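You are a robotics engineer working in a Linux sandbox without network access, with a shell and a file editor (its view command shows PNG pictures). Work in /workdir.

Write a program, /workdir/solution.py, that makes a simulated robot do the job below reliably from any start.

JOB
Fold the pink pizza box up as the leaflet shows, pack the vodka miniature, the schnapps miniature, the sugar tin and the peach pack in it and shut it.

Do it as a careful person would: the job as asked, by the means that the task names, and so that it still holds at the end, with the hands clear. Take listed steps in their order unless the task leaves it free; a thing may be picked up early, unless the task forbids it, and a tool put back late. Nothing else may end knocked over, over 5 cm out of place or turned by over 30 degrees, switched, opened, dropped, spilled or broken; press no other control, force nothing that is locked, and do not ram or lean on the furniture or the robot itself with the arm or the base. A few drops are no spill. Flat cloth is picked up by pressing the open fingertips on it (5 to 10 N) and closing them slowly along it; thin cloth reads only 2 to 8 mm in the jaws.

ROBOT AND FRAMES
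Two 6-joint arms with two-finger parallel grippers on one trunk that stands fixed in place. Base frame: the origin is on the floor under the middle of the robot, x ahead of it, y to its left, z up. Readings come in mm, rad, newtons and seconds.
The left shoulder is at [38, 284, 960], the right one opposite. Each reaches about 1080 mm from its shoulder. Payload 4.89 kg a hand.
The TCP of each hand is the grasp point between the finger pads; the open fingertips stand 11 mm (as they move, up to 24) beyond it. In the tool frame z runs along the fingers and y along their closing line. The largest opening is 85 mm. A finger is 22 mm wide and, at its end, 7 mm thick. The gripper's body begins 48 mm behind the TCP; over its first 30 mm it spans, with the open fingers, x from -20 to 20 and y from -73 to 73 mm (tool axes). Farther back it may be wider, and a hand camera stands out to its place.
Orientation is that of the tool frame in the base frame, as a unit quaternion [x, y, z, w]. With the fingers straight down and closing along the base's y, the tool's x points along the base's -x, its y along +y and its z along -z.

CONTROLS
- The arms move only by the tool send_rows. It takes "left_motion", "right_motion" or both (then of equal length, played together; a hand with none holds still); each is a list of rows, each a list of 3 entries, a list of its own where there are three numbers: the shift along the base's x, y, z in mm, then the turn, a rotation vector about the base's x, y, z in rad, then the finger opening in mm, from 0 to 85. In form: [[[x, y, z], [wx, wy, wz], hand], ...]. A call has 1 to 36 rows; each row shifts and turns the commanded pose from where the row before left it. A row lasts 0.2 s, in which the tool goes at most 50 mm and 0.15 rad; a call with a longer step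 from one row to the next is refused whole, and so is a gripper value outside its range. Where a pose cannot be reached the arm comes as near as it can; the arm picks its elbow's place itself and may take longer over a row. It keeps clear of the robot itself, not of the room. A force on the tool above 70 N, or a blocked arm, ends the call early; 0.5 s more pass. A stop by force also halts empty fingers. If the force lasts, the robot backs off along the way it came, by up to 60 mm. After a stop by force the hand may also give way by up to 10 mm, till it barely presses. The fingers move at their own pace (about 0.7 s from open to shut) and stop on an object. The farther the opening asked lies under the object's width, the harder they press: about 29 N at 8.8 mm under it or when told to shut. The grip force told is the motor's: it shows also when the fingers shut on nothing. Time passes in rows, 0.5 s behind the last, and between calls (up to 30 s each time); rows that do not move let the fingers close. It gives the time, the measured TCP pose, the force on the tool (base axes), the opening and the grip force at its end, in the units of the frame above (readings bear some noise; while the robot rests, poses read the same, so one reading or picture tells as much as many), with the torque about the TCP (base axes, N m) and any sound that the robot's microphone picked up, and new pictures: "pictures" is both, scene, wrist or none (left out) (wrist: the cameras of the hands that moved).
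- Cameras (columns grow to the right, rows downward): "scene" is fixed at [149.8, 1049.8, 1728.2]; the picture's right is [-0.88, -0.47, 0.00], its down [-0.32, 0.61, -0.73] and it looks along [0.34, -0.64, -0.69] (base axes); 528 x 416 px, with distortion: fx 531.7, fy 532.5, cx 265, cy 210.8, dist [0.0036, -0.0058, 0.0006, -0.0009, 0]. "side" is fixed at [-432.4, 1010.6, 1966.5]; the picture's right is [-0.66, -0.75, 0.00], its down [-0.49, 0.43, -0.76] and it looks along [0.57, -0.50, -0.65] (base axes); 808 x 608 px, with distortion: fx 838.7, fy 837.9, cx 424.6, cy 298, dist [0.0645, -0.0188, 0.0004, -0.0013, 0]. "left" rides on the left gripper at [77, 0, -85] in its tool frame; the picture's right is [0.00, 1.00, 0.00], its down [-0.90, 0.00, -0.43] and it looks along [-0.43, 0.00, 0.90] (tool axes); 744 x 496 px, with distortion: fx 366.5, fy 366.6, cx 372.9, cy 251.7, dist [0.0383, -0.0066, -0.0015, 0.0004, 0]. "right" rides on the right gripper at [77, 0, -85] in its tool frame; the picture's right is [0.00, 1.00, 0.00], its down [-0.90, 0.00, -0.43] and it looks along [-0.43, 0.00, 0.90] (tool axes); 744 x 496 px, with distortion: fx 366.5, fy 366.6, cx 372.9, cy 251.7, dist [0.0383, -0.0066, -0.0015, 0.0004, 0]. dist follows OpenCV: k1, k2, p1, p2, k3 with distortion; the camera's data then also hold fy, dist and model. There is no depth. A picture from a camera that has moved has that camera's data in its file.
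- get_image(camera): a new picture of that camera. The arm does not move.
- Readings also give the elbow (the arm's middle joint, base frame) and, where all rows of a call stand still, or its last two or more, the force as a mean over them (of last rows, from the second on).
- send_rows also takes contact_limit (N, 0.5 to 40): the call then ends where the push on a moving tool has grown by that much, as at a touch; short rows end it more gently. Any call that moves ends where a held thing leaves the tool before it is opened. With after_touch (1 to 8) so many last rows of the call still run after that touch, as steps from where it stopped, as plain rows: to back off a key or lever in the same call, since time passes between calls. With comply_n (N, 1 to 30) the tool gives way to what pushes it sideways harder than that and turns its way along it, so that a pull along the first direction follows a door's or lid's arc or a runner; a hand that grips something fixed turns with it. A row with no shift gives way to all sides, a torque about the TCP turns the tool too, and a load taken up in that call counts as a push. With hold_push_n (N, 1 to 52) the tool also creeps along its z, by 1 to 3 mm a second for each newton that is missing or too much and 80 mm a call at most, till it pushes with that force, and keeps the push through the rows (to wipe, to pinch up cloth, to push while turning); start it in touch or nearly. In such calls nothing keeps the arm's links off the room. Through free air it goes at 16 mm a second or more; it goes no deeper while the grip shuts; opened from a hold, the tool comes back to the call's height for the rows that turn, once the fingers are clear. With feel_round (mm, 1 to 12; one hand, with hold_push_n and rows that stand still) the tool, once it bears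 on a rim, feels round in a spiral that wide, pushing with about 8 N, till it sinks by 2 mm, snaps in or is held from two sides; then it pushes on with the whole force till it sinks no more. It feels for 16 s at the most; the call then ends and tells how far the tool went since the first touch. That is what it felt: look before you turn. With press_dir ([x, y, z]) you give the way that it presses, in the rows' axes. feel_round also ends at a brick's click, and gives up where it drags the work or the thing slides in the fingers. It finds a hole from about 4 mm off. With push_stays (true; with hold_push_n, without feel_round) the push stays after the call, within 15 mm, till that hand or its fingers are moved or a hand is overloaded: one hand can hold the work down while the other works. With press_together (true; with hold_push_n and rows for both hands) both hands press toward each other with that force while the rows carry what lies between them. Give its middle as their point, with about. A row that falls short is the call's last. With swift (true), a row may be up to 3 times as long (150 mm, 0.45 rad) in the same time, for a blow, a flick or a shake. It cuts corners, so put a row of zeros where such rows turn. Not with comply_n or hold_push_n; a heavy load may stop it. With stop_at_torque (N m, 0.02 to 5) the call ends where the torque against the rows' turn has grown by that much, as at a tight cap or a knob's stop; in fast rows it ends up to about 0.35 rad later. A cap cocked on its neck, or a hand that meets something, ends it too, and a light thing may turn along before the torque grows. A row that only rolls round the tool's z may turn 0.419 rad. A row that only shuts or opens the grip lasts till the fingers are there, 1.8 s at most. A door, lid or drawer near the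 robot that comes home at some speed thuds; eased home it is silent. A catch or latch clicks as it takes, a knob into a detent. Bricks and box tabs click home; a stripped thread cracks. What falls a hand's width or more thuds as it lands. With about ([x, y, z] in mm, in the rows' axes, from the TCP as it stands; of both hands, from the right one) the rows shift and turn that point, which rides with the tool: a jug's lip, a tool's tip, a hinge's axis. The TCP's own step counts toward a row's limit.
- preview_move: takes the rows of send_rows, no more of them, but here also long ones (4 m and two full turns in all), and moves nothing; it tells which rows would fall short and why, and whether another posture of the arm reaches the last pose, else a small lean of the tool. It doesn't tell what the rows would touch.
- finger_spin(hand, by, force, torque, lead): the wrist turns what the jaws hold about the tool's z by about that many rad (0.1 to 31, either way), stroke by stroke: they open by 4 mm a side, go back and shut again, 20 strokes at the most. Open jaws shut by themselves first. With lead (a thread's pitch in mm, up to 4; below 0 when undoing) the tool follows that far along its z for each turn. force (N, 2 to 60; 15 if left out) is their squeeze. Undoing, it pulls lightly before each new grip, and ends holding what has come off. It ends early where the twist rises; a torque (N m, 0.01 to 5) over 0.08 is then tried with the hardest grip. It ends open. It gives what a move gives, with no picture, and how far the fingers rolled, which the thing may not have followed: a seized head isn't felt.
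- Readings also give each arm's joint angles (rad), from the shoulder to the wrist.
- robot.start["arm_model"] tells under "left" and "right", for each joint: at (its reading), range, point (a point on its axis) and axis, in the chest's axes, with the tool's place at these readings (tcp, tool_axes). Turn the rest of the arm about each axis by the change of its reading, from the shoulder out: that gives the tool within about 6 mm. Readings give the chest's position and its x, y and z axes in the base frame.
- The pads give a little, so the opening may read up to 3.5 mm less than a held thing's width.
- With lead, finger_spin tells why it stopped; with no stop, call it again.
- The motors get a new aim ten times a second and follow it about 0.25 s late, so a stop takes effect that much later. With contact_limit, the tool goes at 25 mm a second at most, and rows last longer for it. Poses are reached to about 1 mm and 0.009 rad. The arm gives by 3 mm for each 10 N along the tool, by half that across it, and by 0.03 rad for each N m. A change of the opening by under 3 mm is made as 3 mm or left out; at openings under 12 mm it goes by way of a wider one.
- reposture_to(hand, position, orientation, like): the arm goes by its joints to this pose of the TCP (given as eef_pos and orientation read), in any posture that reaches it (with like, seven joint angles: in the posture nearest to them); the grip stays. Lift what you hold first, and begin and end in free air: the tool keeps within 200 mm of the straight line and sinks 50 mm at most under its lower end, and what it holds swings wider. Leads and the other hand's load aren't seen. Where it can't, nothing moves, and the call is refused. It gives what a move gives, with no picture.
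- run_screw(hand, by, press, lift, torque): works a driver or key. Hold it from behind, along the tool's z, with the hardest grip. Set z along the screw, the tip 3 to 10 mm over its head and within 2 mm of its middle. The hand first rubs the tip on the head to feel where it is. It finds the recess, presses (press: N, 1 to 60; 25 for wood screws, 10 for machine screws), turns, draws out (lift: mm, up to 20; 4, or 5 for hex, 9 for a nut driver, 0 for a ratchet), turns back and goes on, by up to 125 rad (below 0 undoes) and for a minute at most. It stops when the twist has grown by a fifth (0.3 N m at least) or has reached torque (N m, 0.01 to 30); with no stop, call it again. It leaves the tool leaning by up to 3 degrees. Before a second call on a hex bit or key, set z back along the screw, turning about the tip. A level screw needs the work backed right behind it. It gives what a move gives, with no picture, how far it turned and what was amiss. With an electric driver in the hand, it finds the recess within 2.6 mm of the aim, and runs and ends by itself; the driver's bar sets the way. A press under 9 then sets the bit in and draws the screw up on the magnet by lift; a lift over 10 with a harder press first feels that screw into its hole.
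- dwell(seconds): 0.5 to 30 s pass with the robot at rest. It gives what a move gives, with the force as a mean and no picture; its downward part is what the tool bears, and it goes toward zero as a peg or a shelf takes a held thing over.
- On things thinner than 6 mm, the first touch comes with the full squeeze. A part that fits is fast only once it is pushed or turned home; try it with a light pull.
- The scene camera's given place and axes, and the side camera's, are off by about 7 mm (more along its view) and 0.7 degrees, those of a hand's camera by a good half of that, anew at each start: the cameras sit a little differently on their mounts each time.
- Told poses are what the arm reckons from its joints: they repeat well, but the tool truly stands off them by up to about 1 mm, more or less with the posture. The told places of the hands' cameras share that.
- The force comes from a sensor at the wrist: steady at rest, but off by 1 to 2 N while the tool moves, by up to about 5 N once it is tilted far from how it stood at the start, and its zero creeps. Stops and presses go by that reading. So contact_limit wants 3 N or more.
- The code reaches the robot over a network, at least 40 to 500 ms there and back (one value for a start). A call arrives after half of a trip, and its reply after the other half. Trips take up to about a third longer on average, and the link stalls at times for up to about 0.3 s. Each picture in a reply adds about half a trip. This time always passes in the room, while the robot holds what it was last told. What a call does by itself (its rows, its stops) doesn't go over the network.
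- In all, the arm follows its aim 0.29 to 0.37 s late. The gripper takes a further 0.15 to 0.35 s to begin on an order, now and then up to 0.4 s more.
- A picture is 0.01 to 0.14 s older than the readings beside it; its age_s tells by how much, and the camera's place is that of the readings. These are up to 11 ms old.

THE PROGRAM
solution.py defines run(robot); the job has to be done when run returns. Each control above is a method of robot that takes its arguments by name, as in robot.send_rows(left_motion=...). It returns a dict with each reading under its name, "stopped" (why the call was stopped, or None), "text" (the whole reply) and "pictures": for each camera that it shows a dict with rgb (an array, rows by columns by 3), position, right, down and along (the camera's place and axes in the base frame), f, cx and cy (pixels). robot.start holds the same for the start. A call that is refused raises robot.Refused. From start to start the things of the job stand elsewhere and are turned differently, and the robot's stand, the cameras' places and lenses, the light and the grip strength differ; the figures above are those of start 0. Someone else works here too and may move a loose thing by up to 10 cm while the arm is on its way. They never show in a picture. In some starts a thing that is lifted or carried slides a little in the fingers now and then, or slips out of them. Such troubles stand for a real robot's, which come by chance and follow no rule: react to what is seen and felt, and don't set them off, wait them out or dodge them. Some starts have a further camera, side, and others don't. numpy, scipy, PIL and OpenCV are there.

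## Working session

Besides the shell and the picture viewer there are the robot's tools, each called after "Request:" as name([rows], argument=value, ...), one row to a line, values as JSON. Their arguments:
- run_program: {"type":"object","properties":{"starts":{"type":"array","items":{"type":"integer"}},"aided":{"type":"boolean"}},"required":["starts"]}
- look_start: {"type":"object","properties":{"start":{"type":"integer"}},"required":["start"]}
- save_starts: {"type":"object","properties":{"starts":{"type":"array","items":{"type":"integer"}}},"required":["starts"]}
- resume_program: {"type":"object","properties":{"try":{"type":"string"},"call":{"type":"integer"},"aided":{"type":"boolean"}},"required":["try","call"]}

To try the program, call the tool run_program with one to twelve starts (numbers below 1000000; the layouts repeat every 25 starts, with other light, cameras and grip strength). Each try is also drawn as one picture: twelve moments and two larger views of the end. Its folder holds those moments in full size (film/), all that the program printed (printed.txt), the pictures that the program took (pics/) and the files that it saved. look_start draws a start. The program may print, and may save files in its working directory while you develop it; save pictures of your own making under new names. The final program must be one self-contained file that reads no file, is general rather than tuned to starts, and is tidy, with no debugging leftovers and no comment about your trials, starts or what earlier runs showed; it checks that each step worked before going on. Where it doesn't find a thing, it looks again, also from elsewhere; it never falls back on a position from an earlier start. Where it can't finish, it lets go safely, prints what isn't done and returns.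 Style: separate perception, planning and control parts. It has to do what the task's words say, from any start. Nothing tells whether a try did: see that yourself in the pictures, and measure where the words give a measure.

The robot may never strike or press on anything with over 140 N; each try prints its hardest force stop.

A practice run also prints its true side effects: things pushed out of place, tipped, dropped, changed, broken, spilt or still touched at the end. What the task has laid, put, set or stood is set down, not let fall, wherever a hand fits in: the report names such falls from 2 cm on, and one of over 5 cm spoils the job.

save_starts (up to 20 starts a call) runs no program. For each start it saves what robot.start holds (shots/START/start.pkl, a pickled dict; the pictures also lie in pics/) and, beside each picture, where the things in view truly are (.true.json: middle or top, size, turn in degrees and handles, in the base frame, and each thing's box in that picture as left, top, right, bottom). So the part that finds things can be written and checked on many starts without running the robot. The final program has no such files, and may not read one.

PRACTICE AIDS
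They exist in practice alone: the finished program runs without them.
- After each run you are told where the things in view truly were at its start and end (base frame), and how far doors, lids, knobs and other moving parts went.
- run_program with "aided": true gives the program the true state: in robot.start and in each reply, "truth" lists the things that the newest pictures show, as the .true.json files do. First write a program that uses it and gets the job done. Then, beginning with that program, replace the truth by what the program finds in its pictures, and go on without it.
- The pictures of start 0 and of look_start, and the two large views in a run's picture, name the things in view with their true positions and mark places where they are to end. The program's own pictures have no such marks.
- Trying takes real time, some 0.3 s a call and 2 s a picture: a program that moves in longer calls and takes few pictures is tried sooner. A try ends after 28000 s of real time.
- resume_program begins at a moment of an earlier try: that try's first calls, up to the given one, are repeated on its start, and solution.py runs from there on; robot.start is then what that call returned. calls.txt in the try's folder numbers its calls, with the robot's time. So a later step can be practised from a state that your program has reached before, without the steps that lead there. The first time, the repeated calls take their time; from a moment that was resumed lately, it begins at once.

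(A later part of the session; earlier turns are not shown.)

Request:
run_program(starts=[102,103,106,108,109,112,114,115,117,120,122,123])

```text
start 102: the program ran to its end; ended at 1039 s after 383 calls; force stops 0; side effects: none; picture: runs/059_start102/film.png
truly, at the start (base frame, mm): pink pizza box middle [730.0, 126.0, 741.0], turned 23.0 degrees; vodka miniature middle [959.0, -20.0, 750.0], turned 129.0 degrees; pink pizza box inside top [729.0, 127.0, 743.0], turned 23.0 degrees; schnapps miniature middle [770.0, -223.0, 750.0], turned 35.0 degrees; sugar tin middle [981.0, -220.0, 750.0], turned -5.0 degrees; peach pack middle [878.0, -170.0, 750.0], turned 7.0 degrees; pink pizza box left lid wing middle [533.0, 293.0, 741.0], turned to 0.0 degrees (shut 90.0, open 0.0); pink pizza box lid middle [641.0, 335.0, 741.0], turned to 0.0 degrees (shut 90.0, open 0.0); pink pizza box back wall middle [685.0, 233.0, 741.0], turned to -0.0 degrees (shut 90.0, open 0.0); pink pizza box left back ear middle [569.0, 183.0, 741.0], turned to 0.0 degrees (shut 90.0, open 0.0); pink pizza box lid flap middle [600.0, 433.0, 741.0], turned to 0.0 degrees (shut 90.0, open 0.0); pink pizza box right lid wing middle [747.0, 383.0, 741.0], turned to 0.0 degrees (shut 90.0, open 0.0); pink pizza box right back ear middle [801.0, 282.0, 741.0], turned to 0.0 degrees (shut 90.0, open 0.0); pink pizza box left side middle [614.0, 77.0, 741.0], turned to 0.0 degrees (shut 90.0, open 0.0); pink pizza box right side middle [846.0, 175.0, 741.0], turned to 0.0 degrees (shut 90.0, open 0.0); leaflet middle [956.0, 353.0, 873.0], turned -60.0 degrees
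truly, at the end (base frame, mm): pink pizza box middle [737.0, 91.0, 741.0], turned 22.0 degrees; vodka miniature middle [687.0, 113.0, 753.0], turned 112.0 degrees; pink pizza box inside top [737.0, 93.0, 743.0], turned 22.0 degrees; schnapps miniature middle [708.0, 53.0, 753.0], turned 112.0 degrees; sugar tin middle [761.0, 147.0, 753.0], turned 56.0 degrees; peach pack middle [791.0, 86.0, 753.0], turned -68.0 degrees; pink pizza box left side middle [643.0, 54.0, 766.0], turned to 89.8 degrees (shut 90.0, open 0.0); pink pizza box left lid wing middle [647.0, 60.0, 771.0], turned to 93.6 degrees (shut 90.0, open 0.0); pink pizza box left front ear middle [703.0, -17.0, 766.0], turned to 89.6 degrees (shut 90.0, open 0.0); pink pizza box left back ear middle [636.0, 146.0, 766.0], turned to 89.4 degrees (shut 90.0, open 0.0); pink pizza box wall top middle [770.0, 9.0, 791.0], turned to 88.8 degrees (shut 90.0, open 0.0); pink pizza box lid flap middle [767.0, 17.0, 770.0], turned to 86.8 degrees (shut 90.0, open 0.0); pink pizza box front wall middle [771.0, 6.0, 766.0], turned to 89.4 degrees (shut 90.0, open 0.0); pink pizza box inner wall middle [769.0, 13.0, 767.0], turned to 90.4 degrees (shut 90.0, open 0.0); pink pizza box lid middle [735.0, 98.0, 790.0], turned to 92.8 degrees (shut 90.0, open 0.0)
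truly, parts that move: pink pizza box left lid wing turns from 90 (shut) to 0 (open) degrees: 0 at the start, 0 to 158.6 on the way, 93.6 at the end; pink pizza box lid turns from 90 (shut) to 0 (open) degrees: 0 at the start, 0 to 92.8 on the way, 92.8 at the end; pink pizza box back wall turns from 90 (shut) to 0 (open) degrees: -0 at the start, -0 to 90.5 on the way, 87.4 at the end; pink pizza box left back ear turns from 90 (shut) to 0 (open) degrees: 0 at the start, -42.3 to 156.2 on the way, 89.4 at the end; pink pizza box lid flap turns from 90 (shut) to 0 (open) degrees: 0 at the start, 0 to 128.7 on the way, 86.8 at the end; pink pizza box right lid wing turns from 90 (shut) to 0 (open) degrees: 0 at the start, 0 to 160 on the way, 94.3 at the end; pink pizza box right back ear turns from 90 (shut) to 0 (open) degrees: 0 at the start, -27.9 to 153.5 on the way, 90.3 at the end; pink pizza box left side turns from 90 (shut) to 0 (open) degrees: 0 at the start, 0 to 150.1 on the way, 89.8 at the end
The box is folded, packed and shut.

start 103: the program ran to its end; ended at 849 s after 371 calls; force stops 0; side effects: none; picture: runs/059_start103/film.png
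truly, at the start (base frame, mm): pink pizza box middle [616.0, 260.0, 741.0], turned 14.0 degrees; vodka miniature middle [694.0, 15.0, 750.0], turned 110.0 degrees; pink pizza box inside top [616.0, 262.0, 743.0], turned 14.0 degrees; schnapps miniature middle [704.0, -95.0, 750.0], turned 27.0 degrees; sugar tin middle [859.0, 165.0, 750.0], turned -83.0 degrees; peach pack middle [834.0, 72.0, 750.0], turned 1.0 degrees; pink pizza box lid middle [559.0, 480.0, 741.0], turned to 0.0 degrees (shut 90.0, open 0.0); pink pizza box back wall middle [587.0, 373.0, 741.0], turned to -0.0 degrees (shut 90.0, open 0.0); pink pizza box right lid wing middle [671.0, 512.0, 741.0], turned to 0.0 degrees (shut 90.0, open 0.0); pink pizza box left lid wing middle [446.0, 454.0, 741.0], turned to 0.0 degrees (shut 90.0, open 0.0); pink pizza box lid flap middle [532.0, 583.0, 741.0], turned to 0.0 degrees (shut 90.0, open 0.0); pink pizza box right back ear middle [709.0, 403.0, 741.0], turned to 0.0 degrees (shut 90.0, open 0.0); pink pizza box left back ear middle [465.0, 340.0, 741.0], turned to 0.0 degrees (shut 90.0, open 0.0); leaflet middle [842.0, 523.0, 873.0], turned -60.0 degrees; pink pizza box left front ear middle [523.0, 115.0, 741.0], turned to -0.0 degrees (shut 90.0, open 0.0); pink pizza box inner wall middle [659.0, 94.0, 741.0], turned to 0.0 degrees (shut 90.0, open 0.0)
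truly, at the end (base frame, mm): pink pizza box middle [653.0, 66.0, 741.0], turned 22.0 degrees; vodka miniature middle [628.0, -69.0, 750.0], turned 111.0 degrees; pink pizza box inside top [652.0, 67.0, 743.0], turned 22.0 degrees; schnapps miniature middle [704.0, -95.0, 750.0], turned 27.0 degrees; sugar tin middle [859.0, 165.0, 750.0], turned -83.0 degrees; peach pack middle [834.0, 72.0, 750.0], turned 1.0 degrees; pink pizza box left front ear middle [618.0, -43.0, 766.0], turned to 89.6 degrees (shut 90.0, open 0.0); pink pizza box left side middle [558.0, 29.0, 766.0], turned to 89.9 degrees (shut 90.0, open 0.0); pink pizza box wall top middle [685.0, -17.0, 790.0], turned to 93.4 degrees (shut 90.0, open 0.0); pink pizza box lid flap middle [549.0, 329.0, 869.0], turned to 66.7 degrees (shut 90.0, open 0.0); pink pizza box front wall middle [687.0, -20.0, 766.0], turned to 89.4 degrees (shut 90.0, open 0.0); pink pizza box inner wall middle [684.0, -13.0, 766.0], turned to 85.8 degrees (shut 90.0, open 0.0); pink pizza box left back ear middle [552.0, 120.0, 766.0], turned to 91.9 degrees (shut 90.0, open 0.0); pink pizza box left lid wing middle [489.0, 221.0, 824.0], turned to 94.7 degrees (shut 90.0, open 0.0); pink pizza box right front ear middle [753.0, 10.0, 766.0], turned to 89.6 degrees (shut 90.0, open 0.0); pink pizza box back wall middle [611.0, 172.0, 752.0], turned to 25.9 degrees (shut 90.0, open 0.0)
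truly, parts that move: pink pizza box lid turns from 90 (shut) to 0 (open) degrees: 0 at the start, 0 to 23.4 on the way, 4.1 at the end; pink pizza box back wall turns from 90 (shut) to 0 (open) degrees: -0 at the start, -0.2 to 90.6 on the way, 25.9 at the end; pink pizza box right lid wing turns from 90 (shut) to 0 (open) degrees: 0 at the start, 0 to 159.8 on the way, 94.8 at the end; pink pizza box left lid wing turns from 90 (shut) to 0 (open) degrees: 0 at the start, 0 to 159.6 on the way, 94.7 at the end; pink pizza box lid flap turns from 90 (shut) to 0 (open) degrees: 0 at the start, 0 to 131.1 on the way, 66.7 at the end; pink pizza box right back ear turns from 90 (shut) to 0 (open) degrees: 0 at the start, -43.3 to 154.1 on the way, 90.8 at the end; pink pizza box left back ear turns from 90 (shut) to 0 (open) degrees: 0 at the start, -36.3 to 156.7 on the way, 91.9 at the end; pink pizza box left front ear turns from 90 (shut) to 0 (open) degrees: -0 at the start, -36.4 to 140.4 on the way, 89.6 at the end
Trying to pack the vodka miniature: the fingers met something at the vodka miniature.
Trying to pack the vodka miniature: the fingers met something at the vodka miniature.
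Trying to pack the vodka miniature: the fingers met something at the vodka miniature.
Trying to pack the vodka miniature: the fingers met something at the vodka miniature.
Trying to pack the vodka miniature: the vodka miniature was not found.
Trying to pack the vodka miniature: the fingers met something at the vodka miniature.
Not done: pack the vodka miniature, pack the schnapps miniature, pack the sugar tin, pack the peach pack, shut the lid.

start 106: the program ran to its end; ended at 1024 s after 395 calls; force stops 0; side effects: none; picture: runs/059_start106/film.png
truly, at the start (base frame, mm): pink pizza box middle [567.0, 278.0, 741.0], turned 52.0 degrees; vodka miniature middle [725.0, 63.0, 750.0], turned -45.0 degrees; pink pizza box inside top [566.0, 279.0, 743.0], turned 52.0 degrees; schnapps miniature middle [679.0, -52.0, 750.0], turned 38.0 degrees; sugar tin middle [909.0, 36.0, 750.0], turned 108.0 degrees; peach pack middle [703.0, -198.0, 750.0], turned -124.0 degrees; leaflet middle [828.0, 498.0, 873.0], turned -58.0 degrees; pink pizza box right side middle [646.0, 376.0, 741.0], turned to 0.0 degrees (shut 90.0, open 0.0); pink pizza box right front ear middle [738.0, 303.0, 741.0], turned to -0.0 degrees (shut 90.0, open 0.0); pink pizza box right back ear middle [555.0, 448.0, 741.0], turned to 0.0 degrees (shut 90.0, open 0.0); pink pizza box front wall middle [658.0, 205.0, 741.0], turned to -0.0 degrees (shut 90.0, open 0.0); pink pizza box wall top middle [680.0, 188.0, 741.0], turned to -0.0 degrees (shut 90.0, open 0.0); pink pizza box inner wall middle [702.0, 171.0, 741.0], turned to -0.0 degrees (shut 90.0, open 0.0); pink pizza box back wall middle [476.0, 350.0, 741.0], turned to -0.0 degrees (shut 90.0, open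 0.0); pink pizza box left front ear middle [581.0, 106.0, 741.0], turned to -0.0 degrees (shut 90.0, open 0.0); pink pizza box right lid wing middle [459.0, 512.0, 741.0], turned to 0.0 degrees (shut 90.0, open 0.0)
truly, at the end (base frame, mm): pink pizza box middle [628.0, 221.0, 741.0], turned 51.0 degrees; vodka miniature middle [577.0, 219.0, 753.0], turned -39.0 degrees; pink pizza box inside top [627.0, 222.0, 743.0], turned 51.0 degrees; schnapps miniature middle [626.0, 176.0, 753.0], turned 142.0 degrees; sugar tin middle [624.0, 283.0, 753.0], turned 160.0 degrees; peach pack middle [681.0, 243.0, 753.0], turned -38.0 degrees; pink pizza box left side middle [564.0, 142.0, 766.0], turned to 90.2 degrees (shut 90.0, open 0.0); pink pizza box left lid wing middle [565.0, 149.0, 770.0], turned to 93.6 degrees (shut 90.0, open 0.0); pink pizza box left front ear middle [652.0, 110.0, 766.0], turned to 89.6 degrees (shut 90.0, open 0.0); pink pizza box right back ear middle [606.0, 334.0, 766.0], turned to 89.5 degrees (shut 90.0, open 0.0); pink pizza box back wall middle [556.0, 280.0, 766.0], turned to 87.5 degrees (shut 90.0, open 0.0); pink pizza box left back ear middle [513.0, 219.0, 766.0], turned to 89.4 degrees (shut 90.0, open 0.0)
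truly, parts that move: pink pizza box right side turns from 90 (shut) to 0 (open) degrees: 0 at the start, 0 to 149.7 on the way, 90.3 at the end; pink pizza box right front ear turns from 90 (shut) to 0 (open) degrees: -0 at the start, -40.5 to 139.4 on the way, 89.6 at the end; pink pizza box right back ear turns from 90 (shut) to 0 (open) degrees: 0 at the start, -40.4 to 153.9 on the way, 89.5 at the end; pink pizza box front wall turns from 90 (shut) to 0 (open) degrees: -0 at the start, -0 to 91 on the way, 89.4 at the end; pink pizza box wall top turns from 90 (shut) to 0 (open) degrees: -0 at the start, -0 to 97.2 on the way, 88.1 at the end; pink pizza box inner wall turns from 90 (shut) to 0 (open) degrees: -0 at the start, -0 to 110.1 on the way, 91 at the end; pink pizza box back wall turns from 90 (shut) to 0 (open) degrees: -0 at the start, -0.2 to 90.5 on the way, 87.5 at the end; pink pizza box left front ear turns from 90 (shut) to 0 (open) degrees: -0 at the start, -33.4 to 138.6 on the way, 89.6 at the end
The box is folded, packed and shut.

start 108: the program ran to its end; ended at 1011 s after 397 calls; force stops 0; side effects: none; picture: runs/059_start108/film.png
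truly, at the start (base frame, mm): pink pizza box middle [633.0, 249.0, 741.0], turned 34.0 degrees; vodka miniature middle [571.0, -26.0, 750.0], turned 36.0 degrees; pink pizza box inside top [632.0, 251.0, 743.0], turned 34.0 degrees; schnapps miniature middle [799.0, -75.0, 750.0], turned 169.0 degrees; sugar tin middle [688.0, -191.0, 750.0], turned -169.0 degrees; peach pack middle [938.0, -68.0, 750.0], turned -148.0 degrees; leaflet middle [871.0, 462.0, 873.0], turned -58.0 degrees; pink pizza box right back ear middle [673.0, 415.0, 741.0], turned to 0.0 degrees (shut 90.0, open 0.0); pink pizza box right side middle [737.0, 319.0, 741.0], turned to 0.0 degrees (shut 90.0, open 0.0); pink pizza box back wall middle [568.0, 346.0, 741.0], turned to -0.0 degrees (shut 90.0, open 0.0); pink pizza box right lid wing middle [601.0, 505.0, 741.0], turned to 0.0 degrees (shut 90.0, open 0.0); pink pizza box lid middle [506.0, 438.0, 741.0], turned to 0.0 degrees (shut 90.0, open 0.0); pink pizza box right front ear middle [803.0, 222.0, 741.0], turned to -0.0 degrees (shut 90.0, open 0.0); pink pizza box front wall middle [697.0, 153.0, 741.0], turned to -0.0 degrees (shut 90.0, open 0.0); pink pizza box left back ear middle [463.0, 275.0, 741.0], turned to 0.0 degrees (shut 90.0, open 0.0); pink pizza box wall top middle [713.0, 129.0, 741.0], turned to -0.0 degrees (shut 90.0, open 0.0)
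truly, at the end (base frame, mm): pink pizza box middle [682.0, 170.0, 741.0], turned 34.0 degrees; vodka miniature middle [628.0, 184.0, 753.0], turned 124.0 degrees; pink pizza box inside top [681.0, 172.0, 743.0], turned 34.0 degrees; schnapps miniature middle [662.0, 127.0, 753.0], turned 124.0 degrees; sugar tin middle [694.0, 230.0, 753.0], turned -145.0 degrees; peach pack middle [734.0, 176.0, 753.0], turned -56.0 degrees; pink pizza box left side middle [598.0, 114.0, 766.0], turned to 89.9 degrees (shut 90.0, open 0.0); pink pizza box left lid wing middle [600.0, 121.0, 770.0], turned to 93.7 degrees (shut 90.0, open 0.0); pink pizza box left front ear middle [671.0, 57.0, 766.0], turned to 89.6 degrees (shut 90.0, open 0.0); pink pizza box left back ear middle [572.0, 203.0, 766.0], turned to 89.4 degrees (shut 90.0, open 0.0); pink pizza box wall top middle [731.0, 97.0, 791.0], turned to 89.4 degrees (shut 90.0, open 0.0); pink pizza box front wall middle [733.0, 94.0, 766.0], turned to 89.4 degrees (shut 90.0, open 0.0); pink pizza box lid flap middle [727.0, 104.0, 768.0], turned to 86.3 degrees (shut 90.0, open 0.0); pink pizza box inner wall middle [729.0, 100.0, 767.0], turned to 89.7 degrees (shut 90.0, open 0.0); pink pizza box lid middle [678.0, 176.0, 789.0], turned to 93.4 degrees (shut 90.0, open 0.0)
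truly, parts that move: pink pizza box right back ear turns from 90 (shut) to 0 (open) degrees: 0 at the start, -32.1 to 154.3 on the way, 90.8 at the end; pink pizza box right side turns from 90 (shut) to 0 (open) degrees: 0 at the start, 0 to 147.8 on the way, 89.4 at the end; pink pizza box back wall turns from 90 (shut) to 0 (open) degrees: -0 at the start, -0 to 90.5 on the way, 87.5 at the end; pink pizza box right lid wing turns from 90 (shut) to 0 (open) degrees: 0 at the start, 0 to 159.9 on the way, 94.1 at the end; pink pizza box lid turns from 90 (shut) to 0 (open) degrees: 0 at the start, 0 to 93.4 on the way, 93.4 at the end; pink pizza box right front ear turns from 90 (shut) to 0 (open) degrees: -0 at the start, -32.2 to 138.5 on the way, 89.6 at the end; pink pizza box front wall turns from 90 (shut) to 0 (open) degrees: -0 at the start, -0 to 90.5 on the way, 89.4 at the end; pink pizza box left back ear turns from 90 (shut) to 0 (open) degrees: 0 at the start, -40.1 to 153.8 on the way, 89.4 at the end
The box is folded, packed and shut.

start 109: the program ran to its end; ended at 917 s after 385 calls; force stops 0; side effects: none; picture: runs/059_start109/film.png
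truly, at the start (base frame, mm): pink pizza box middle [624.0, 286.0, 741.0], turned 17.0 degrees; vodka miniature middle [611.0, 13.0, 750.0], turned -41.0 degrees; pink pizza box inside top [623.0, 288.0, 743.0], turned 17.0 degrees; schnapps miniature middle [853.0, 79.0, 750.0], turned -87.0 degrees; sugar tin middle [830.0, -3.0, 750.0], turned -134.0 degrees; peach pack middle [981.0, -71.0, 750.0], turned -130.0 degrees; pink pizza box back wall middle [589.0, 397.0, 741.0], turned to -0.0 degrees (shut 90.0, open 0.0); pink pizza box lid middle [556.0, 503.0, 741.0], turned to 0.0 degrees (shut 90.0, open 0.0); pink pizza box right back ear middle [710.0, 434.0, 741.0], turned to 0.0 degrees (shut 90.0, open 0.0); pink pizza box left back ear middle [469.0, 359.0, 741.0], turned to 0.0 degrees (shut 90.0, open 0.0); pink pizza box right side middle [744.0, 323.0, 741.0], turned to 0.0 degrees (shut 90.0, open 0.0); pink pizza box left side middle [503.0, 248.0, 741.0], turned to 0.0 degrees (shut 90.0, open 0.0); pink pizza box right lid wing middle [666.0, 541.0, 741.0], turned to 0.0 degrees (shut 90.0, open 0.0); pink pizza box left lid wing middle [445.0, 472.0, 741.0], turned to 0.0 degrees (shut 90.0, open 0.0); pink pizza box lid flap middle [525.0, 605.0, 741.0], turned to 0.0 degrees (shut 90.0, open 0.0); pink pizza box front wall middle [658.0, 175.0, 741.0], turned to -0.0 degrees (shut 90.0, open 0.0)
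truly, at the end (base frame, mm): pink pizza box middle [648.0, 193.0, 741.0], turned 17.0 degrees; vodka miniature middle [604.0, 220.0, 753.0], turned -73.0 degrees; pink pizza box inside top [647.0, 195.0, 743.0], turned 17.0 degrees; schnapps miniature middle [618.0, 157.0, 753.0], turned -73.0 degrees; sugar tin middle [680.0, 248.0, 753.0], turned -118.0 degrees; peach pack middle [702.0, 183.0, 753.0], turned -74.0 degrees; pink pizza box left front ear middle [604.0, 87.0, 766.0], turned to 89.6 degrees (shut 90.0, open 0.0); pink pizza box left side middle [551.0, 164.0, 766.0], turned to 89.5 degrees (shut 90.0, open 0.0); pink pizza box left lid wing middle [555.0, 169.0, 769.0], turned to 93.5 degrees (shut 90.0, open 0.0); pink pizza box wall top middle [674.0, 108.0, 791.0], turned to 86.7 degrees (shut 90.0, open 0.0); pink pizza box front wall middle [674.0, 105.0, 766.0], turned to 89.4 degrees (shut 90.0, open 0.0); pink pizza box inner wall middle [672.0, 112.0, 767.0], turned to 92.4 degrees (shut 90.0, open 0.0); pink pizza box lid flap middle [671.0, 116.0, 766.0], turned to 86.0 degrees (shut 90.0, open 0.0); pink pizza box left back ear middle [551.0, 256.0, 766.0], turned to 89.5 degrees (shut 90.0, open 0.0); pink pizza box lid middle [646.0, 200.0, 789.0], turned to 93.7 degrees (shut 90.0, open 0.0)
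truly, parts that move: pink pizza box back wall turns from 90 (shut) to 0 (open) degrees: -0 at the start, -0.3 to 90.5 on the way, 87.5 at the end; pink pizza box lid turns from 90 (shut) to 0 (open) degrees: 0 at the start, 0 to 93.8 on the way, 93.7 at the end; pink pizza box right back ear turns from 90 (shut) to 0 (open) degrees: 0 at the start, -30.3 to 154.1 on the way, 90.5 at the end; pink pizza box left back ear turns from 90 (shut) to 0 (open) degrees: 0 at the start, -27.9 to 153.6 on the way, 89.5 at the end; pink pizza box right side turns from 90 (shut) to 0 (open) degrees: 0 at the start, 0 to 147.3 on the way, 89.5 at the end; pink pizza box left side turns from 90 (shut) to 0 (open) degrees: 0 at the start, 0 to 146.7 on the way, 89.5 at the end; pink pizza box right lid wing turns from 90 (shut) to 0 (open) degrees: 0 at the start, 0 to 158 on the way, 92.9 at the end; pink pizza box left lid wing turns from 90 (shut) to 0 (open) degrees: 0 at the start, 0 to 158.9 on the way, 93.5 at the end
The box is folded, packed and shut.

start 112: the program ran to its end; ended at 1021 s after 380 calls; force stops 0; side effects: none; picture: runs/059_start112/film.png
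truly, at the start (base frame, mm): pink pizza box middle [634.0, 282.0, 741.0], turned 14.0 degrees; vodka miniature middle [716.0, -164.0, 750.0], turned -75.0 degrees; pink pizza box inside top [633.0, 284.0, 743.0], turned 14.0 degrees; schnapps miniature middle [796.0, 44.0, 750.0], turned -30.0 degrees; sugar tin middle [883.0, 133.0, 750.0], turned 177.0 degrees; peach pack middle [936.0, -112.0, 750.0], turned -157.0 degrees; pink pizza box right back ear middle [727.0, 425.0, 741.0], turned to 0.0 degrees (shut 90.0, open 0.0); pink pizza box back wall middle [605.0, 395.0, 741.0], turned to -0.0 degrees (shut 90.0, open 0.0); pink pizza box right side middle [756.0, 313.0, 741.0], turned to 0.0 degrees (shut 90.0, open 0.0); pink pizza box right lid wing middle [689.0, 534.0, 741.0], turned to 0.0 degrees (shut 90.0, open 0.0); pink pizza box lid middle [577.0, 502.0, 741.0], turned to 0.0 degrees (shut 90.0, open 0.0); leaflet middle [914.0, 435.0, 873.0], turned -60.0 degrees; pink pizza box left back ear middle [483.0, 363.0, 741.0], turned to 0.0 degrees (shut 90.0, open 0.0); pink pizza box left lid wing middle [464.0, 476.0, 741.0], turned to 0.0 degrees (shut 90.0, open 0.0); pink pizza box left side middle [512.0, 251.0, 741.0], turned to 0.0 degrees (shut 90.0, open 0.0); pink pizza box lid flap middle [551.0, 605.0, 741.0], turned to 0.0 degrees (shut 90.0, open 0.0)
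truly, at the end (base frame, mm): pink pizza box middle [651.0, 190.0, 741.0], turned 14.0 degrees; vodka miniature middle [608.0, 220.0, 753.0], turned -75.0 degrees; pink pizza box inside top [651.0, 192.0, 743.0], turned 14.0 degrees; schnapps miniature middle [620.0, 156.0, 753.0], turned -75.0 degrees; sugar tin middle [681.0, 243.0, 753.0], turned -179.0 degrees; peach pack middle [702.0, 178.0, 753.0], turned -76.0 degrees; pink pizza box left front ear middle [603.0, 86.0, 766.0], turned to 89.6 degrees (shut 90.0, open 0.0); pink pizza box left side middle [553.0, 165.0, 766.0], turned to 89.9 degrees (shut 90.0, open 0.0); pink pizza box left lid wing middle [558.0, 170.0, 770.0], turned to 94.1 degrees (shut 90.0, open 0.0); pink pizza box wall top middle [674.0, 104.0, 791.0], turned to 89.3 degrees (shut 90.0, open 0.0); pink pizza box front wall middle [674.0, 101.0, 766.0], turned to 89.4 degrees (shut 90.0, open 0.0); pink pizza box inner wall middle [673.0, 108.0, 767.0], turned to 89.9 degrees (shut 90.0, open 0.0); pink pizza box lid flap middle [671.0, 112.0, 767.0], turned to 86.3 degrees (shut 90.0, open 0.0); pink pizza box left back ear middle [558.0, 257.0, 766.0], turned to 89.4 degrees (shut 90.0, open 0.0); pink pizza box lid middle [650.0, 197.0, 789.0], turned to 93.4 degrees (shut 90.0, open 0.0)
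truly, parts that move: pink pizza box right back ear turns from 90 (shut) to 0 (open) degrees: 0 at the start, -28.2 to 153.1 on the way, 90 at the end; pink pizza box back wall turns from 90 (shut) to 0 (open) degrees: -0 at the start, -0.1 to 90.5 on the way, 87.5 at the end; pink pizza box right side turns from 90 (shut) to 0 (open) degrees: 0 at the start, 0 to 146.8 on the way, 89.4 at the end; pink pizza box right lid wing turns from 90 (shut) to 0 (open) degrees: 0 at the start, 0 to 158.4 on the way, 93.3 at the end; pink pizza box lid turns from 90 (shut) to 0 (open) degrees: 0 at the start, 0 to 93.5 on the way, 93.4 at the end; pink pizza box left back ear turns from 90 (shut) to 0 (open) degrees: 0 at the start, -37.8 to 154.4 on the way, 89.4 at the end; pink pizza box left lid wing turns from 90 (shut) to 0 (open) degrees: 0 at the start, 0 to 159.5 on the way, 94.1 at the end; pink pizza box left side turns from 90 (shut) to 0 (open) degrees: 0 at the start, 0 to 149 on the way, 89.9 at the end
The box is folded, packed and shut.

start 114: the program ran to its end; ended at 931 s after 377 calls; force stops 0; side effects: none; picture: runs/059_start114/film.png
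truly, at the start (base frame, mm): pink pizza box middle [767.0, 103.0, 741.0], turned 49.0 degrees; vodka miniature middle [682.0, -145.0, 750.0], turned -93.0 degrees; pink pizza box inside top [766.0, 104.0, 743.0], turned 49.0 degrees; schnapps miniature middle [853.0, -237.0, 750.0], turned 64.0 degrees; sugar tin middle [888.0, -138.0, 750.0], turned 67.0 degrees; peach pack middle [1020.0, -127.0, 750.0], turned 77.0 degrees; pink pizza box left lid wing middle [518.0, 168.0, 741.0], turned to 0.0 degrees (shut 90.0, open 0.0); pink pizza box lid middle [597.0, 253.0, 741.0], turned to 0.0 degrees (shut 90.0, open 0.0); pink pizza box lid flap middle [516.0, 323.0, 741.0], turned to 0.0 degrees (shut 90.0, open 0.0); pink pizza box left back ear middle [597.0, 85.0, 741.0], turned to 0.0 degrees (shut 90.0, open 0.0); pink pizza box left front ear middle [773.0, -69.0, 741.0], turned to -0.0 degrees (shut 90.0, open 0.0); pink pizza box back wall middle [680.0, 180.0, 741.0], turned to -0.0 degrees (shut 90.0, open 0.0); pink pizza box right lid wing middle [671.0, 342.0, 741.0], turned to 0.0 degrees (shut 90.0, open 0.0); pink pizza box left side middle [684.0, 8.0, 741.0], turned to 0.0 degrees (shut 90.0, open 0.0); pink pizza box right back ear middle [763.0, 274.0, 741.0], turned to 0.0 degrees (shut 90.0, open 0.0)
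truly, at the end (base frame, mm): pink pizza box middle [762.0, 98.0, 741.0], turned 49.0 degrees; vodka miniature middle [710.0, 98.0, 753.0], turned -41.0 degrees; schnapps miniature middle [756.0, 54.0, 753.0], turned 139.0 degrees; sugar tin middle [760.0, 162.0, 753.0], turned 110.0 degrees; peach pack middle [812.0, 117.0, 753.0], turned 139.0 degrees; pink pizza box left side middle [695.0, 22.0, 766.0], turned to 90.0 degrees (shut 90.0, open 0.0); pink pizza box left lid wing middle [696.0, 29.0, 771.0], turned to 94.4 degrees (shut 90.0, open 0.0); pink pizza box left back ear middle [647.0, 102.0, 766.0], turned to 89.4 degrees (shut 90.0, open 0.0); pink pizza box left front ear middle [780.0, -14.0, 766.0], turned to 89.6 degrees (shut 90.0, open 0.0)
truly, parts that move: pink pizza box left lid wing turns from 90 (shut) to 0 (open) degrees: 0 at the start, 0 to 160.2 on the way, 94.4 at the end; pink pizza box lid turns from 90 (shut) to 0 (open) degrees: 0 at the start, 0 to 93 on the way, 92.9 at the end; pink pizza box lid flap turns from 90 (shut) to 0 (open) degrees: 0 at the start, 0 to 128.5 on the way, 86.7 at the end; pink pizza box left back ear turns from 90 (shut) to 0 (open) degrees: 0 at the start, -35.9 to 153.7 on the way, 89.4 at the end; pink pizza box left front ear turns from 90 (shut) to 0 (open) degrees: -0 at the start, -35.9 to 138.8 on the way, 89.6 at the end; pink pizza box back wall turns from 90 (shut) to 0 (open) degrees: -0 at the start, -0 to 90.5 on the way, 87.5 at the end; pink pizza box right lid wing turns from 90 (shut) to 0 (open) degrees: 0 at the start, 0 to 158.2 on the way, 93.1 at the end; pink pizza box left side turns from 90 (shut) to 0 (open) degrees: 0 at the start, 0 to 148.6 on the way, 90 at the end
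The box is folded, packed and shut.

start 115: the program ran to its end; ended at 964 s after 393 calls; force stops 0; side effects: none; picture: runs/059_start115/film.png
truly, at the start (base frame, mm): pink pizza box middle [659.0, 201.0, 741.0], turned 47.0 degrees; vodka miniature middle [720.0, -76.0, 750.0], turned 136.0 degrees; pink pizza box inside top [658.0, 202.0, 743.0], turned 47.0 degrees; schnapps miniature middle [852.0, -97.0, 750.0], turned 139.0 degrees; sugar tin middle [817.0, -268.0, 750.0], turned 125.0 degrees; peach pack middle [1004.0, 24.0, 750.0], turned 123.0 degrees; pink pizza box back wall middle [573.0, 280.0, 741.0], turned to -0.0 degrees (shut 90.0, open 0.0); pink pizza box left back ear middle [488.0, 187.0, 741.0], turned to 0.0 degrees (shut 90.0, open 0.0); pink pizza box lid middle [492.0, 355.0, 741.0], turned to 0.0 degrees (shut 90.0, open 0.0); pink pizza box right back ear middle [659.0, 372.0, 741.0], turned to 0.0 degrees (shut 90.0, open 0.0); pink pizza box left side middle [573.0, 108.0, 741.0], turned to 0.0 degrees (shut 90.0, open 0.0); pink pizza box left lid wing middle [411.0, 272.0, 741.0], turned to 0.0 degrees (shut 90.0, open 0.0); pink pizza box right side middle [744.0, 293.0, 741.0], turned to 0.0 degrees (shut 90.0, open 0.0); pink pizza box right lid wing middle [568.0, 442.0, 741.0], turned to 0.0 degrees (shut 90.0, open 0.0); pink pizza box left front ear middle [660.0, 28.0, 741.0], turned to -0.0 degrees (shut 90.0, open 0.0); pink pizza box front wall middle [744.0, 122.0, 741.0], turned to -0.0 degrees (shut 90.0, open 0.0)
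truly, at the end (base frame, mm): pink pizza box middle [659.0, 195.0, 741.0], turned 48.0 degrees; pink pizza box inside top [658.0, 196.0, 743.0], turned 48.0 degrees; schnapps miniature middle [652.0, 151.0, 753.0], turned 138.0 degrees; sugar tin middle [656.0, 257.0, 753.0], turned -112.0 degrees; pink pizza box left side middle [590.0, 120.0, 766.0], turned to 89.6 degrees (shut 90.0, open 0.0); pink pizza box left lid wing middle [592.0, 128.0, 770.0], turned to 97.6 degrees (shut 90.0, open 0.0); pink pizza box left back ear middle [543.0, 199.0, 766.0], turned to 89.4 degrees (shut 90.0, open 0.0); pink pizza box wall top middle [724.0, 135.0, 791.0], turned to 89.0 degrees (shut 90.0, open 0.0); pink pizza box right back ear middle [643.0, 309.0, 766.0], turned to 89.4 degrees (shut 90.0, open 0.0)
truly, parts that move: pink pizza box back wall turns from 90 (shut) to 0 (open) degrees: -0 at the start, -0 to 90.6 on the way, 87.5 at the end; pink pizza box left back ear turns from 90 (shut) to 0 (open) degrees: 0 at the start, -27.9 to 156.1 on the way, 89.4 at the end; pink pizza box lid turns from 90 (shut) to 0 (open) degrees: 0 at the start, 0 to 93.6 on the way, 93.6 at the end; pink pizza box right back ear turns from 90 (shut) to 0 (open) degrees: 0 at the start, -40.7 to 153.6 on the way, 89.4 at the end; pink pizza box left side turns from 90 (shut) to 0 (open) degrees: 0 at the start, 0 to 146.7 on the way, 89.6 at the end; pink pizza box left lid wing turns from 90 (shut) to 0 (open) degrees: 0 at the start, 0 to 165.5 on the way, 97.6 at the end; pink pizza box right side turns from 90 (shut) to 0 (open) degrees: 0 at the start, 0 to 149.8 on the way, 89.8 at the end; pink pizza box right lid wing turns from 90 (shut) to 0 (open) degrees: 0 at the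 start, 0 to 159.2 on the way, 93.9 at the end
Trying to fold the left wing: the fingers found no surface under them.
The box is folded, packed and shut.

start 117: the program ran to its end; ended at 912 s after 376 calls; force stops 0; side effects: none; picture: runs/059_start117/film.png
truly, at the start (base frame, mm): pink pizza box middle [681.0, 159.0, 741.0], turned 50.0 degrees; vodka miniature middle [727.0, -121.0, 750.0], turned 147.0 degrees; pink pizza box inside top [680.0, 160.0, 743.0], turned 50.0 degrees; schnapps miniature middle [900.0, -102.0, 750.0], turned 83.0 degrees; sugar tin middle [943.0, -20.0, 750.0], turned 42.0 degrees; peach pack middle [720.0, -231.0, 750.0], turned 90.0 degrees; pink pizza box right back ear middle [673.0, 330.0, 741.0], turned to 0.0 degrees (shut 90.0, open 0.0); pink pizza box right side middle [762.0, 256.0, 741.0], turned to 0.0 degrees (shut 90.0, open 0.0); pink pizza box back wall middle [592.0, 234.0, 741.0], turned to -0.0 degrees (shut 90.0, open 0.0); pink pizza box right lid wing middle [579.0, 396.0, 741.0], turned to 0.0 degrees (shut 90.0, open 0.0); leaflet middle [906.0, 403.0, 873.0], turned -60.0 degrees; pink pizza box lid middle [507.0, 305.0, 741.0], turned to 0.0 degrees (shut 90.0, open 0.0); pink pizza box right front ear middle [852.0, 181.0, 741.0], turned to -0.0 degrees (shut 90.0, open 0.0); pink pizza box left back ear middle [512.0, 137.0, 741.0], turned to 0.0 degrees (shut 90.0, open 0.0); pink pizza box front wall middle [771.0, 85.0, 741.0], turned to -0.0 degrees (shut 90.0, open 0.0); pink pizza box left side middle [600.0, 62.0, 741.0], turned to 0.0 degrees (shut 90.0, open 0.0)
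truly, at the end (base frame, mm): pink pizza box middle [681.0, 153.0, 741.0], turned 50.0 degrees; vodka miniature middle [627.0, 149.0, 753.0], turned 140.0 degrees; pink pizza box inside top [679.0, 154.0, 743.0], turned 50.0 degrees; schnapps miniature middle [675.0, 108.0, 753.0], turned 140.0 degrees; sugar tin middle [677.0, 216.0, 753.0], turned 79.0 degrees; peach pack middle [733.0, 176.0, 753.0], turned 141.0 degrees; pink pizza box left side middle [615.0, 75.0, 766.0], turned to 90.1 degrees (shut 90.0, open 0.0); pink pizza box left lid wing middle [616.0, 82.0, 770.0], turned to 94.1 degrees (shut 90.0, open 0.0); pink pizza box left back ear middle [565.0, 153.0, 766.0], turned to 89.4 degrees (shut 90.0, open 0.0); pink pizza box left front ear middle [702.0, 41.0, 766.0], turned to 89.6 degrees (shut 90.0, open 0.0); pink pizza box lid middle [675.0, 157.0, 789.0], turned to 93.6 degrees (shut 90.0, open 0.0); pink pizza box wall top middle [748.0, 96.0, 791.0], turned to 88.8 degrees (shut 90.0, open 0.0); pink pizza box lid flap middle [742.0, 101.0, 767.0], turned to 86.1 degrees (shut 90.0, open 0.0); pink pizza box back wall middle [610.0, 213.0, 766.0], turned to 87.5 degrees (shut 90.0, open 0.0)
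truly, parts that move: pink pizza box right back ear turns from 90 (shut) to 0 (open) degrees: 0 at the start, -47.8 to 154.7 on the way, 91.2 at the end; pink pizza box right side turns from 90 (shut) to 0 (open) degrees: 0 at the start, 0 to 151.6 on the way, 90.1 at the end; pink pizza box back wall turns from 90 (shut) to 0 (open) degrees: -0 at the start, -0 to 90.6 on the way, 87.5 at the end; pink pizza box right lid wing turns from 90 (shut) to 0 (open) degrees: 0 at the start, 0 to 159.6 on the way, 94 at the end; pink pizza box lid turns from 90 (shut) to 0 (open) degrees: 0 at the start, 0 to 93.6 on the way, 93.6 at the end; pink pizza box right front ear turns from 90 (shut) to 0 (open) degrees: -0 at the start, -47.8 to 137.2 on the way, 89.6 at the end; pink pizza box left back ear turns from 90 (shut) to 0 (open) degrees: 0 at the start, -36.9 to 158.2 on the way, 89.4 at the end; pink pizza box front wall turns from 90 (shut) to 0 (open) degrees: -0 at the start, -0 to 90.8 on the way, 89.4 at the end
The box is folded, packed and shut.

start 120: the program ran to its end; ended at 979 s after 388 calls; force stops 0; side effects: none; picture: runs/059_start120/film.png
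truly, at the start (base frame, mm): pink pizza box middle [789.0, 141.0, 741.0], turned 45.0 degrees; vodka miniature middle [866.0, -138.0, 750.0], turned -68.0 degrees; pink pizza box inside top [788.0, 143.0, 743.0], turned 45.0 degrees; schnapps miniature middle [857.0, -275.0, 750.0], turned -2.0 degrees; sugar tin middle [1012.0, -24.0, 750.0], turned 147.0 degrees; peach pack middle [1012.0, -170.0, 750.0], turned -57.0 degrees; pink pizza box lid middle [629.0, 303.0, 741.0], turned to 0.0 degrees (shut 90.0, open 0.0); pink pizza box left lid wing middle [544.0, 224.0, 741.0], turned to 0.0 degrees (shut 90.0, open 0.0); pink pizza box lid flap middle [554.0, 379.0, 741.0], turned to 0.0 degrees (shut 90.0, open 0.0); pink pizza box back wall middle [707.0, 224.0, 741.0], turned to -0.0 degrees (shut 90.0, open 0.0); pink pizza box left back ear middle [618.0, 135.0, 741.0], turned to 0.0 degrees (shut 90.0, open 0.0); pink pizza box right lid wing middle [709.0, 387.0, 741.0], turned to 0.0 degrees (shut 90.0, open 0.0); pink pizza box right back ear middle [797.0, 312.0, 741.0], turned to 0.0 degrees (shut 90.0, open 0.0); pink pizza box left side middle [699.0, 53.0, 741.0], turned to 0.0 degrees (shut 90.0, open 0.0); pink pizza box right side middle [879.0, 230.0, 741.0], turned to 0.0 degrees (shut 90.0, open 0.0); pink pizza box front wall middle [871.0, 59.0, 741.0], turned to -0.0 degrees (shut 90.0, open 0.0)
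truly, at the end (base frame, mm): pink pizza box middle [785.0, 134.0, 741.0], turned 44.0 degrees; vodka miniature middle [735.0, 139.0, 753.0], turned -46.0 degrees; pink pizza box inside top [783.0, 135.0, 743.0], turned 44.0 degrees; schnapps miniature middle [775.0, 91.0, 753.0], turned 134.0 degrees; sugar tin middle [788.0, 197.0, 753.0], turned -170.0 degrees; peach pack middle [838.0, 148.0, 753.0], turned -45.0 degrees; pink pizza box left side middle [711.0, 64.0, 766.0], turned to 89.8 degrees (shut 90.0, open 0.0); pink pizza box left lid wing middle [713.0, 71.0, 770.0], turned to 94.6 degrees (shut 90.0, open 0.0); pink pizza box left back ear middle [670.0, 147.0, 766.0], turned to 89.4 degrees (shut 90.0, open 0.0)
truly, parts that move: pink pizza box lid turns from 90 (shut) to 0 (open) degrees: 0 at the start, 0 to 93.6 on the way, 93.5 at the end; pink pizza box left lid wing turns from 90 (shut) to 0 (open) degrees: 0 at the start, 0 to 160.5 on the way, 94.6 at the end; pink pizza box lid flap turns from 90 (shut) to 0 (open) degrees: 0 at the start, 0 to 129.8 on the way, 86.2 at the end; pink pizza box back wall turns from 90 (shut) to 0 (open) degrees: -0 at the start, -0.1 to 90.5 on the way, 87.5 at the end; pink pizza box left back ear turns from 90 (shut) to 0 (open) degrees: 0 at the start, -39 to 155.6 on the way, 89.4 at the end; pink pizza box right lid wing turns from 90 (shut) to 0 (open) degrees: 0 at the start, 0 to 160.1 on the way, 94.3 at the end; pink pizza box right back ear turns from 90 (shut) to 0 (open) degrees: 0 at the start, -29.3 to 153.1 on the way, 89.9 at the end; pink pizza box left side turns from 90 (shut) to 0 (open) degrees: 0 at the start, 0 to 149.3 on the way, 89.8 at the end
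The box is folded, packed and shut.

start 122: the program ran to its end; ended at 1081 s after 405 calls; force stops 0; side effects: none; picture: runs/059_start122/film.png
truly, at the start (base frame, mm): pink pizza box middle [743.0, 137.0, 741.0], turned 57.0 degrees; vodka miniature middle [796.0, -128.0, 750.0], turned -129.0 degrees; pink pizza box inside top [742.0, 138.0, 743.0], turned 57.0 degrees; schnapps miniature middle [868.0, -295.0, 750.0], turned 92.0 degrees; sugar tin middle [979.0, -9.0, 750.0], turned -86.0 degrees; peach pack middle [977.0, -141.0, 750.0], turned -89.0 degrees; pink pizza box back wall middle [646.0, 200.0, 741.0], turned to -0.0 degrees (shut 90.0, open 0.0); pink pizza box left back ear middle [577.0, 94.0, 741.0], turned to 0.0 degrees (shut 90.0, open 0.0); pink pizza box lid middle [553.0, 261.0, 741.0], turned to 0.0 degrees (shut 90.0, open 0.0); pink pizza box left lid wing middle [487.0, 165.0, 741.0], turned to 0.0 degrees (shut 90.0, open 0.0); pink pizza box left side middle [674.0, 31.0, 741.0], turned to 0.0 degrees (shut 90.0, open 0.0); pink pizza box right back ear middle [715.0, 306.0, 741.0], turned to 0.0 degrees (shut 90.0, open 0.0); pink pizza box right lid wing middle [614.0, 360.0, 741.0], turned to 0.0 degrees (shut 90.0, open 0.0); pink pizza box lid flap middle [464.0, 319.0, 741.0], turned to 0.0 degrees (shut 90.0, open 0.0); pink pizza box right side middle [812.0, 243.0, 741.0], turned to 0.0 degrees (shut 90.0, open 0.0); pink pizza box front wall middle [841.0, 73.0, 741.0], turned to -0.0 degrees (shut 90.0, open 0.0)
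truly, at the end (base frame, mm): pink pizza box middle [742.0, 132.0, 741.0], turned 58.0 degrees; pink pizza box inside top [741.0, 133.0, 743.0], turned 58.0 degrees; schnapps miniature middle [745.0, 86.0, 753.0], turned 148.0 degrees; pink pizza box left side middle [688.0, 46.0, 766.0], turned to 89.3 degrees (shut 90.0, open 0.0); pink pizza box left lid wing middle [688.0, 54.0, 770.0], turned to 97.0 degrees (shut 90.0, open 0.0); pink pizza box left back ear middle [628.0, 116.0, 766.0], turned to 89.4 degrees (shut 90.0, open 0.0)
truly, parts that move: pink pizza box back wall turns from 90 (shut) to 0 (open) degrees: -0 at the start, -0.1 to 90.5 on the way, 87.5 at the end; pink pizza box left back ear turns from 90 (shut) to 0 (open) degrees: 0 at the start, -35.7 to 154.7 on the way, 89.4 at the end; pink pizza box lid turns from 90 (shut) to 0 (open) degrees: 0 at the start, 0 to 93.2 on the way, 93.1 at the end; pink pizza box left lid wing turns from 90 (shut) to 0 (open) degrees: 0 at the start, 0 to 164.2 on the way, 97 at the end; pink pizza box left side turns from 90 (shut) to 0 (open) degrees: 0 at the start, 0 to 148.5 on the way, 89.3 at the end; pink pizza box right back ear turns from 90 (shut) to 0 (open) degrees: 0 at the start, -31.6 to 152.7 on the way, 89.4 at the end; pink pizza box right lid wing turns from 90 (shut) to 0 (open) degrees: 0 at the start, 0 to 160.4 on the way, 94.7 at the end; pink pizza box lid flap turns from 90 (shut) to 0 (open) degrees: 0 at the start, 0 to 127.4 on the way, 86.5 at the end
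Trying to lock the front wall: the inner wall sprang back.
Trying to pack the vodka miniature: the jaws missed the vodka miniature.
The box is folded, packed and shut.

start 123: the program ran to its end; ended at 1026 s after 388 calls; force stops 0; side effects: none; picture: runs/059_start123/film.png
truly, at the start (base frame, mm): pink pizza box middle [748.0, 101.0, 741.0], turned 51.0 degrees; vodka miniature middle [864.0, -159.0, 750.0], turned 16.0 degrees; pink pizza box inside top [746.0, 102.0, 743.0], turned 51.0 degrees; schnapps miniature middle [825.0, -287.0, 750.0], turned 114.0 degrees; sugar tin middle [1000.0, -70.0, 750.0], turned 35.0 degrees; peach pack middle [987.0, -176.0, 750.0], turned -118.0 degrees; pink pizza box back wall middle [657.0, 173.0, 741.0], turned to -0.0 degrees (shut 90.0, open 0.0); pink pizza box right back ear middle [736.0, 271.0, 741.0], turned to 0.0 degrees (shut 90.0, open 0.0); pink pizza box lid middle [570.0, 243.0, 741.0], turned to 0.0 degrees (shut 90.0, open 0.0); pink pizza box right lid wing middle [640.0, 336.0, 741.0], turned to 0.0 degrees (shut 90.0, open 0.0); pink pizza box left back ear middle [578.0, 75.0, 741.0], turned to 0.0 degrees (shut 90.0, open 0.0); pink pizza box right side middle [827.0, 199.0, 741.0], turned to 0.0 degrees (shut 90.0, open 0.0); pink pizza box left lid wing middle [495.0, 154.0, 741.0], turned to 0.0 degrees (shut 90.0, open 0.0); pink pizza box left side middle [669.0, 2.0, 741.0], turned to 0.0 degrees (shut 90.0, open 0.0); pink pizza box lid flap middle [487.0, 310.0, 741.0], turned to 0.0 degrees (shut 90.0, open 0.0); pink pizza box front wall middle [838.0, 28.0, 741.0], turned to -0.0 degrees (shut 90.0, open 0.0)
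truly, at the end (base frame, mm): pink pizza box middle [742.0, 98.0, 741.0], turned 52.0 degrees; vodka miniature middle [692.0, 96.0, 753.0], turned -38.0 degrees; pink pizza box inside top [741.0, 99.0, 743.0], turned 52.0 degrees; schnapps miniature middle [740.0, 53.0, 753.0], turned 142.0 degrees; sugar tin middle [737.0, 160.0, 753.0], turned 85.0 degrees; peach pack middle [795.0, 120.0, 753.0], turned -38.0 degrees; pink pizza box left side middle [679.0, 18.0, 766.0], turned to 90.0 degrees (shut 90.0, open 0.0); pink pizza box left lid wing middle [680.0, 26.0, 770.0], turned to 96.8 degrees (shut 90.0, open 0.0); pink pizza box left back ear middle [627.0, 95.0, 766.0], turned to 89.4 degrees (shut 90.0, open 0.0); pink pizza box left front ear middle [767.0, -14.0, 766.0], turned to 89.6 degrees (shut 90.0, open 0.0); pink pizza box back wall middle [670.0, 155.0, 766.0], turned to 87.5 degrees (shut 90.0, open 0.0); pink pizza box lid middle [737.0, 102.0, 789.0], turned to 93.3 degrees (shut 90.0, open 0.0)
truly, parts that move: pink pizza box back wall turns from 90 (shut) to 0 (open) degrees: -0 at the start, -0 to 90.5 on the way, 87.5 at the end; pink pizza box right back ear turns from 90 (shut) to 0 (open) degrees: 0 at the start, -31.9 to 154.3 on the way, 90.8 at the end; pink pizza box lid turns from 90 (shut) to 0 (open) degrees: 0 at the start, 0 to 93.3 on the way, 93.3 at the end; pink pizza box right lid wing turns from 90 (shut) to 0 (open) degrees: 0 at the start, 0 to 160 on the way, 94.2 at the end; pink pizza box left back ear turns from 90 (shut) to 0 (open) degrees: 0 at the start, -37.2 to 154.1 on the way, 89.4 at the end; pink pizza box right side turns from 90 (shut) to 0 (open) degrees: 0 at the start, 0 to 147.7 on the way, 89.9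 at the end; pink pizza box left lid wing turns from 90 (shut) to 0 (open) degrees: 0 at the start, 0 to 163.8 on the way, 96.8 at the end; pink pizza box left side turns from 90 (shut) to 0 (open) degrees: 0 at the start, 0 to 148.9 on the way, 90 at the end
Trying to fold the left wing: the fingers found no surface under them.
The box is folded, packed and shut.
```

View /workdir/runs/059_start103/film.png

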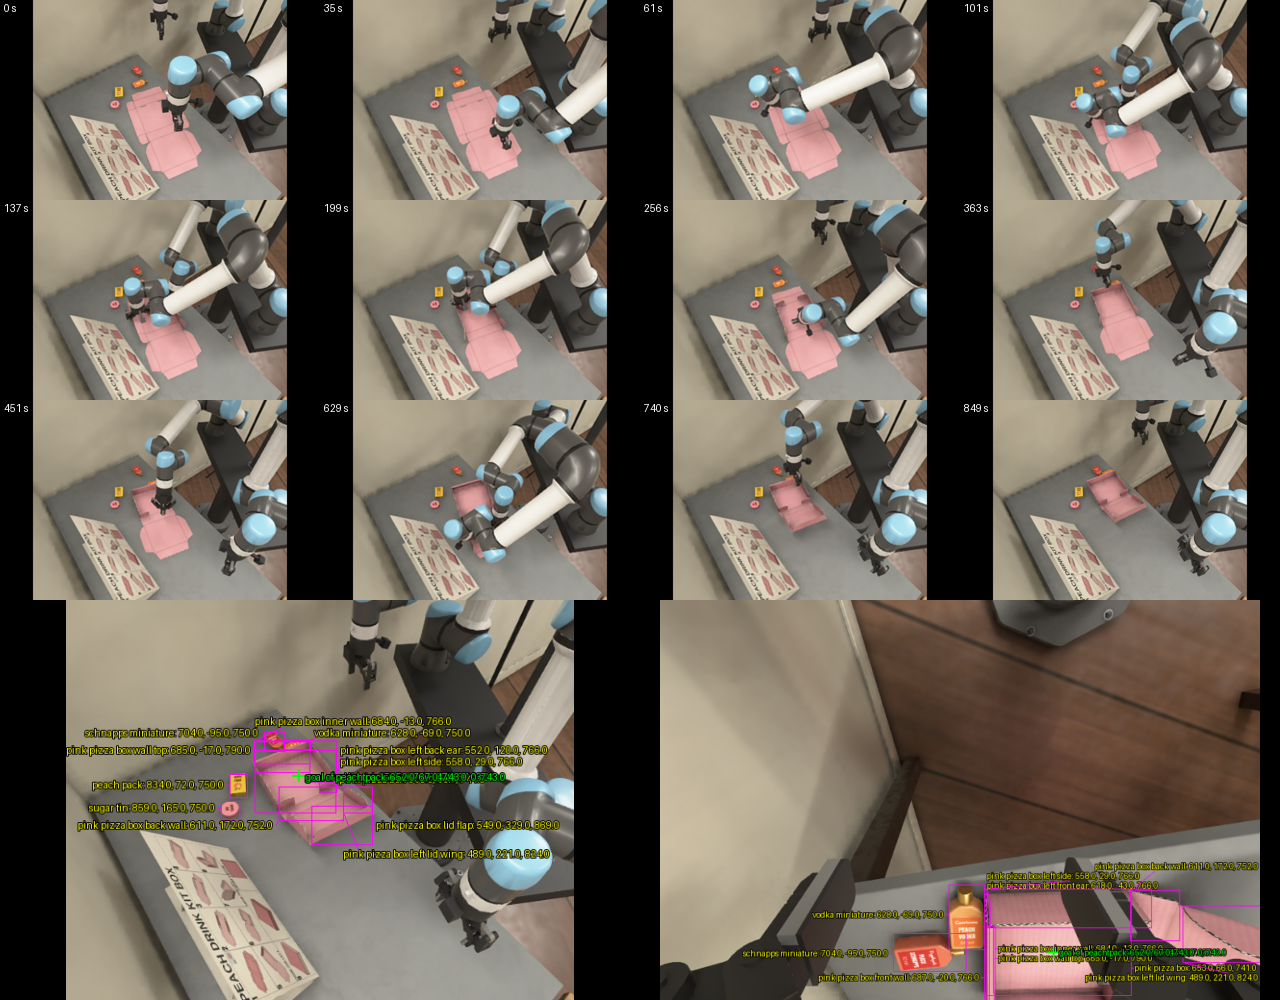

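```bash
cd /workdir && ls runs/059_start103 && sed -n '140,146p' runs/059_start103/calls.txt | cut -c1-200; ls runs/059_start103/pics/*.png | wc -l; ls runs/059_start103/pics/*.png | tail -32 | xargs -n1 basename | tr '\n' ' '
```

```text
calls.txt
film
film.png
pics
printed.txt
solution.py
140 337.8 s send_rows
141 340.5 s send_rows
142 344.5 s send_rows
143 348.2 s send_rows
144 352.4 s send_rows
145 352.5 s get_image
146 355.0 s send_rows
94
342_right.png 347_right.png 350_right.png 352_right.png 354_right.png 356_right.png 358_right.png 363_right.png 365_right.png 367_right.png 369_right.png 371_right.png 373_right.png 379_right.png 381_right.png 383_right.png 385_right.png 387_right.png 389_right.png 391_right.png 393_right.png 395_right.png 397_right.png 399_right.png 403_right.png 405_right.png 407_right.png 409_right.png 411_right.png 413_right.png 415_right.png 417_right.png 
```

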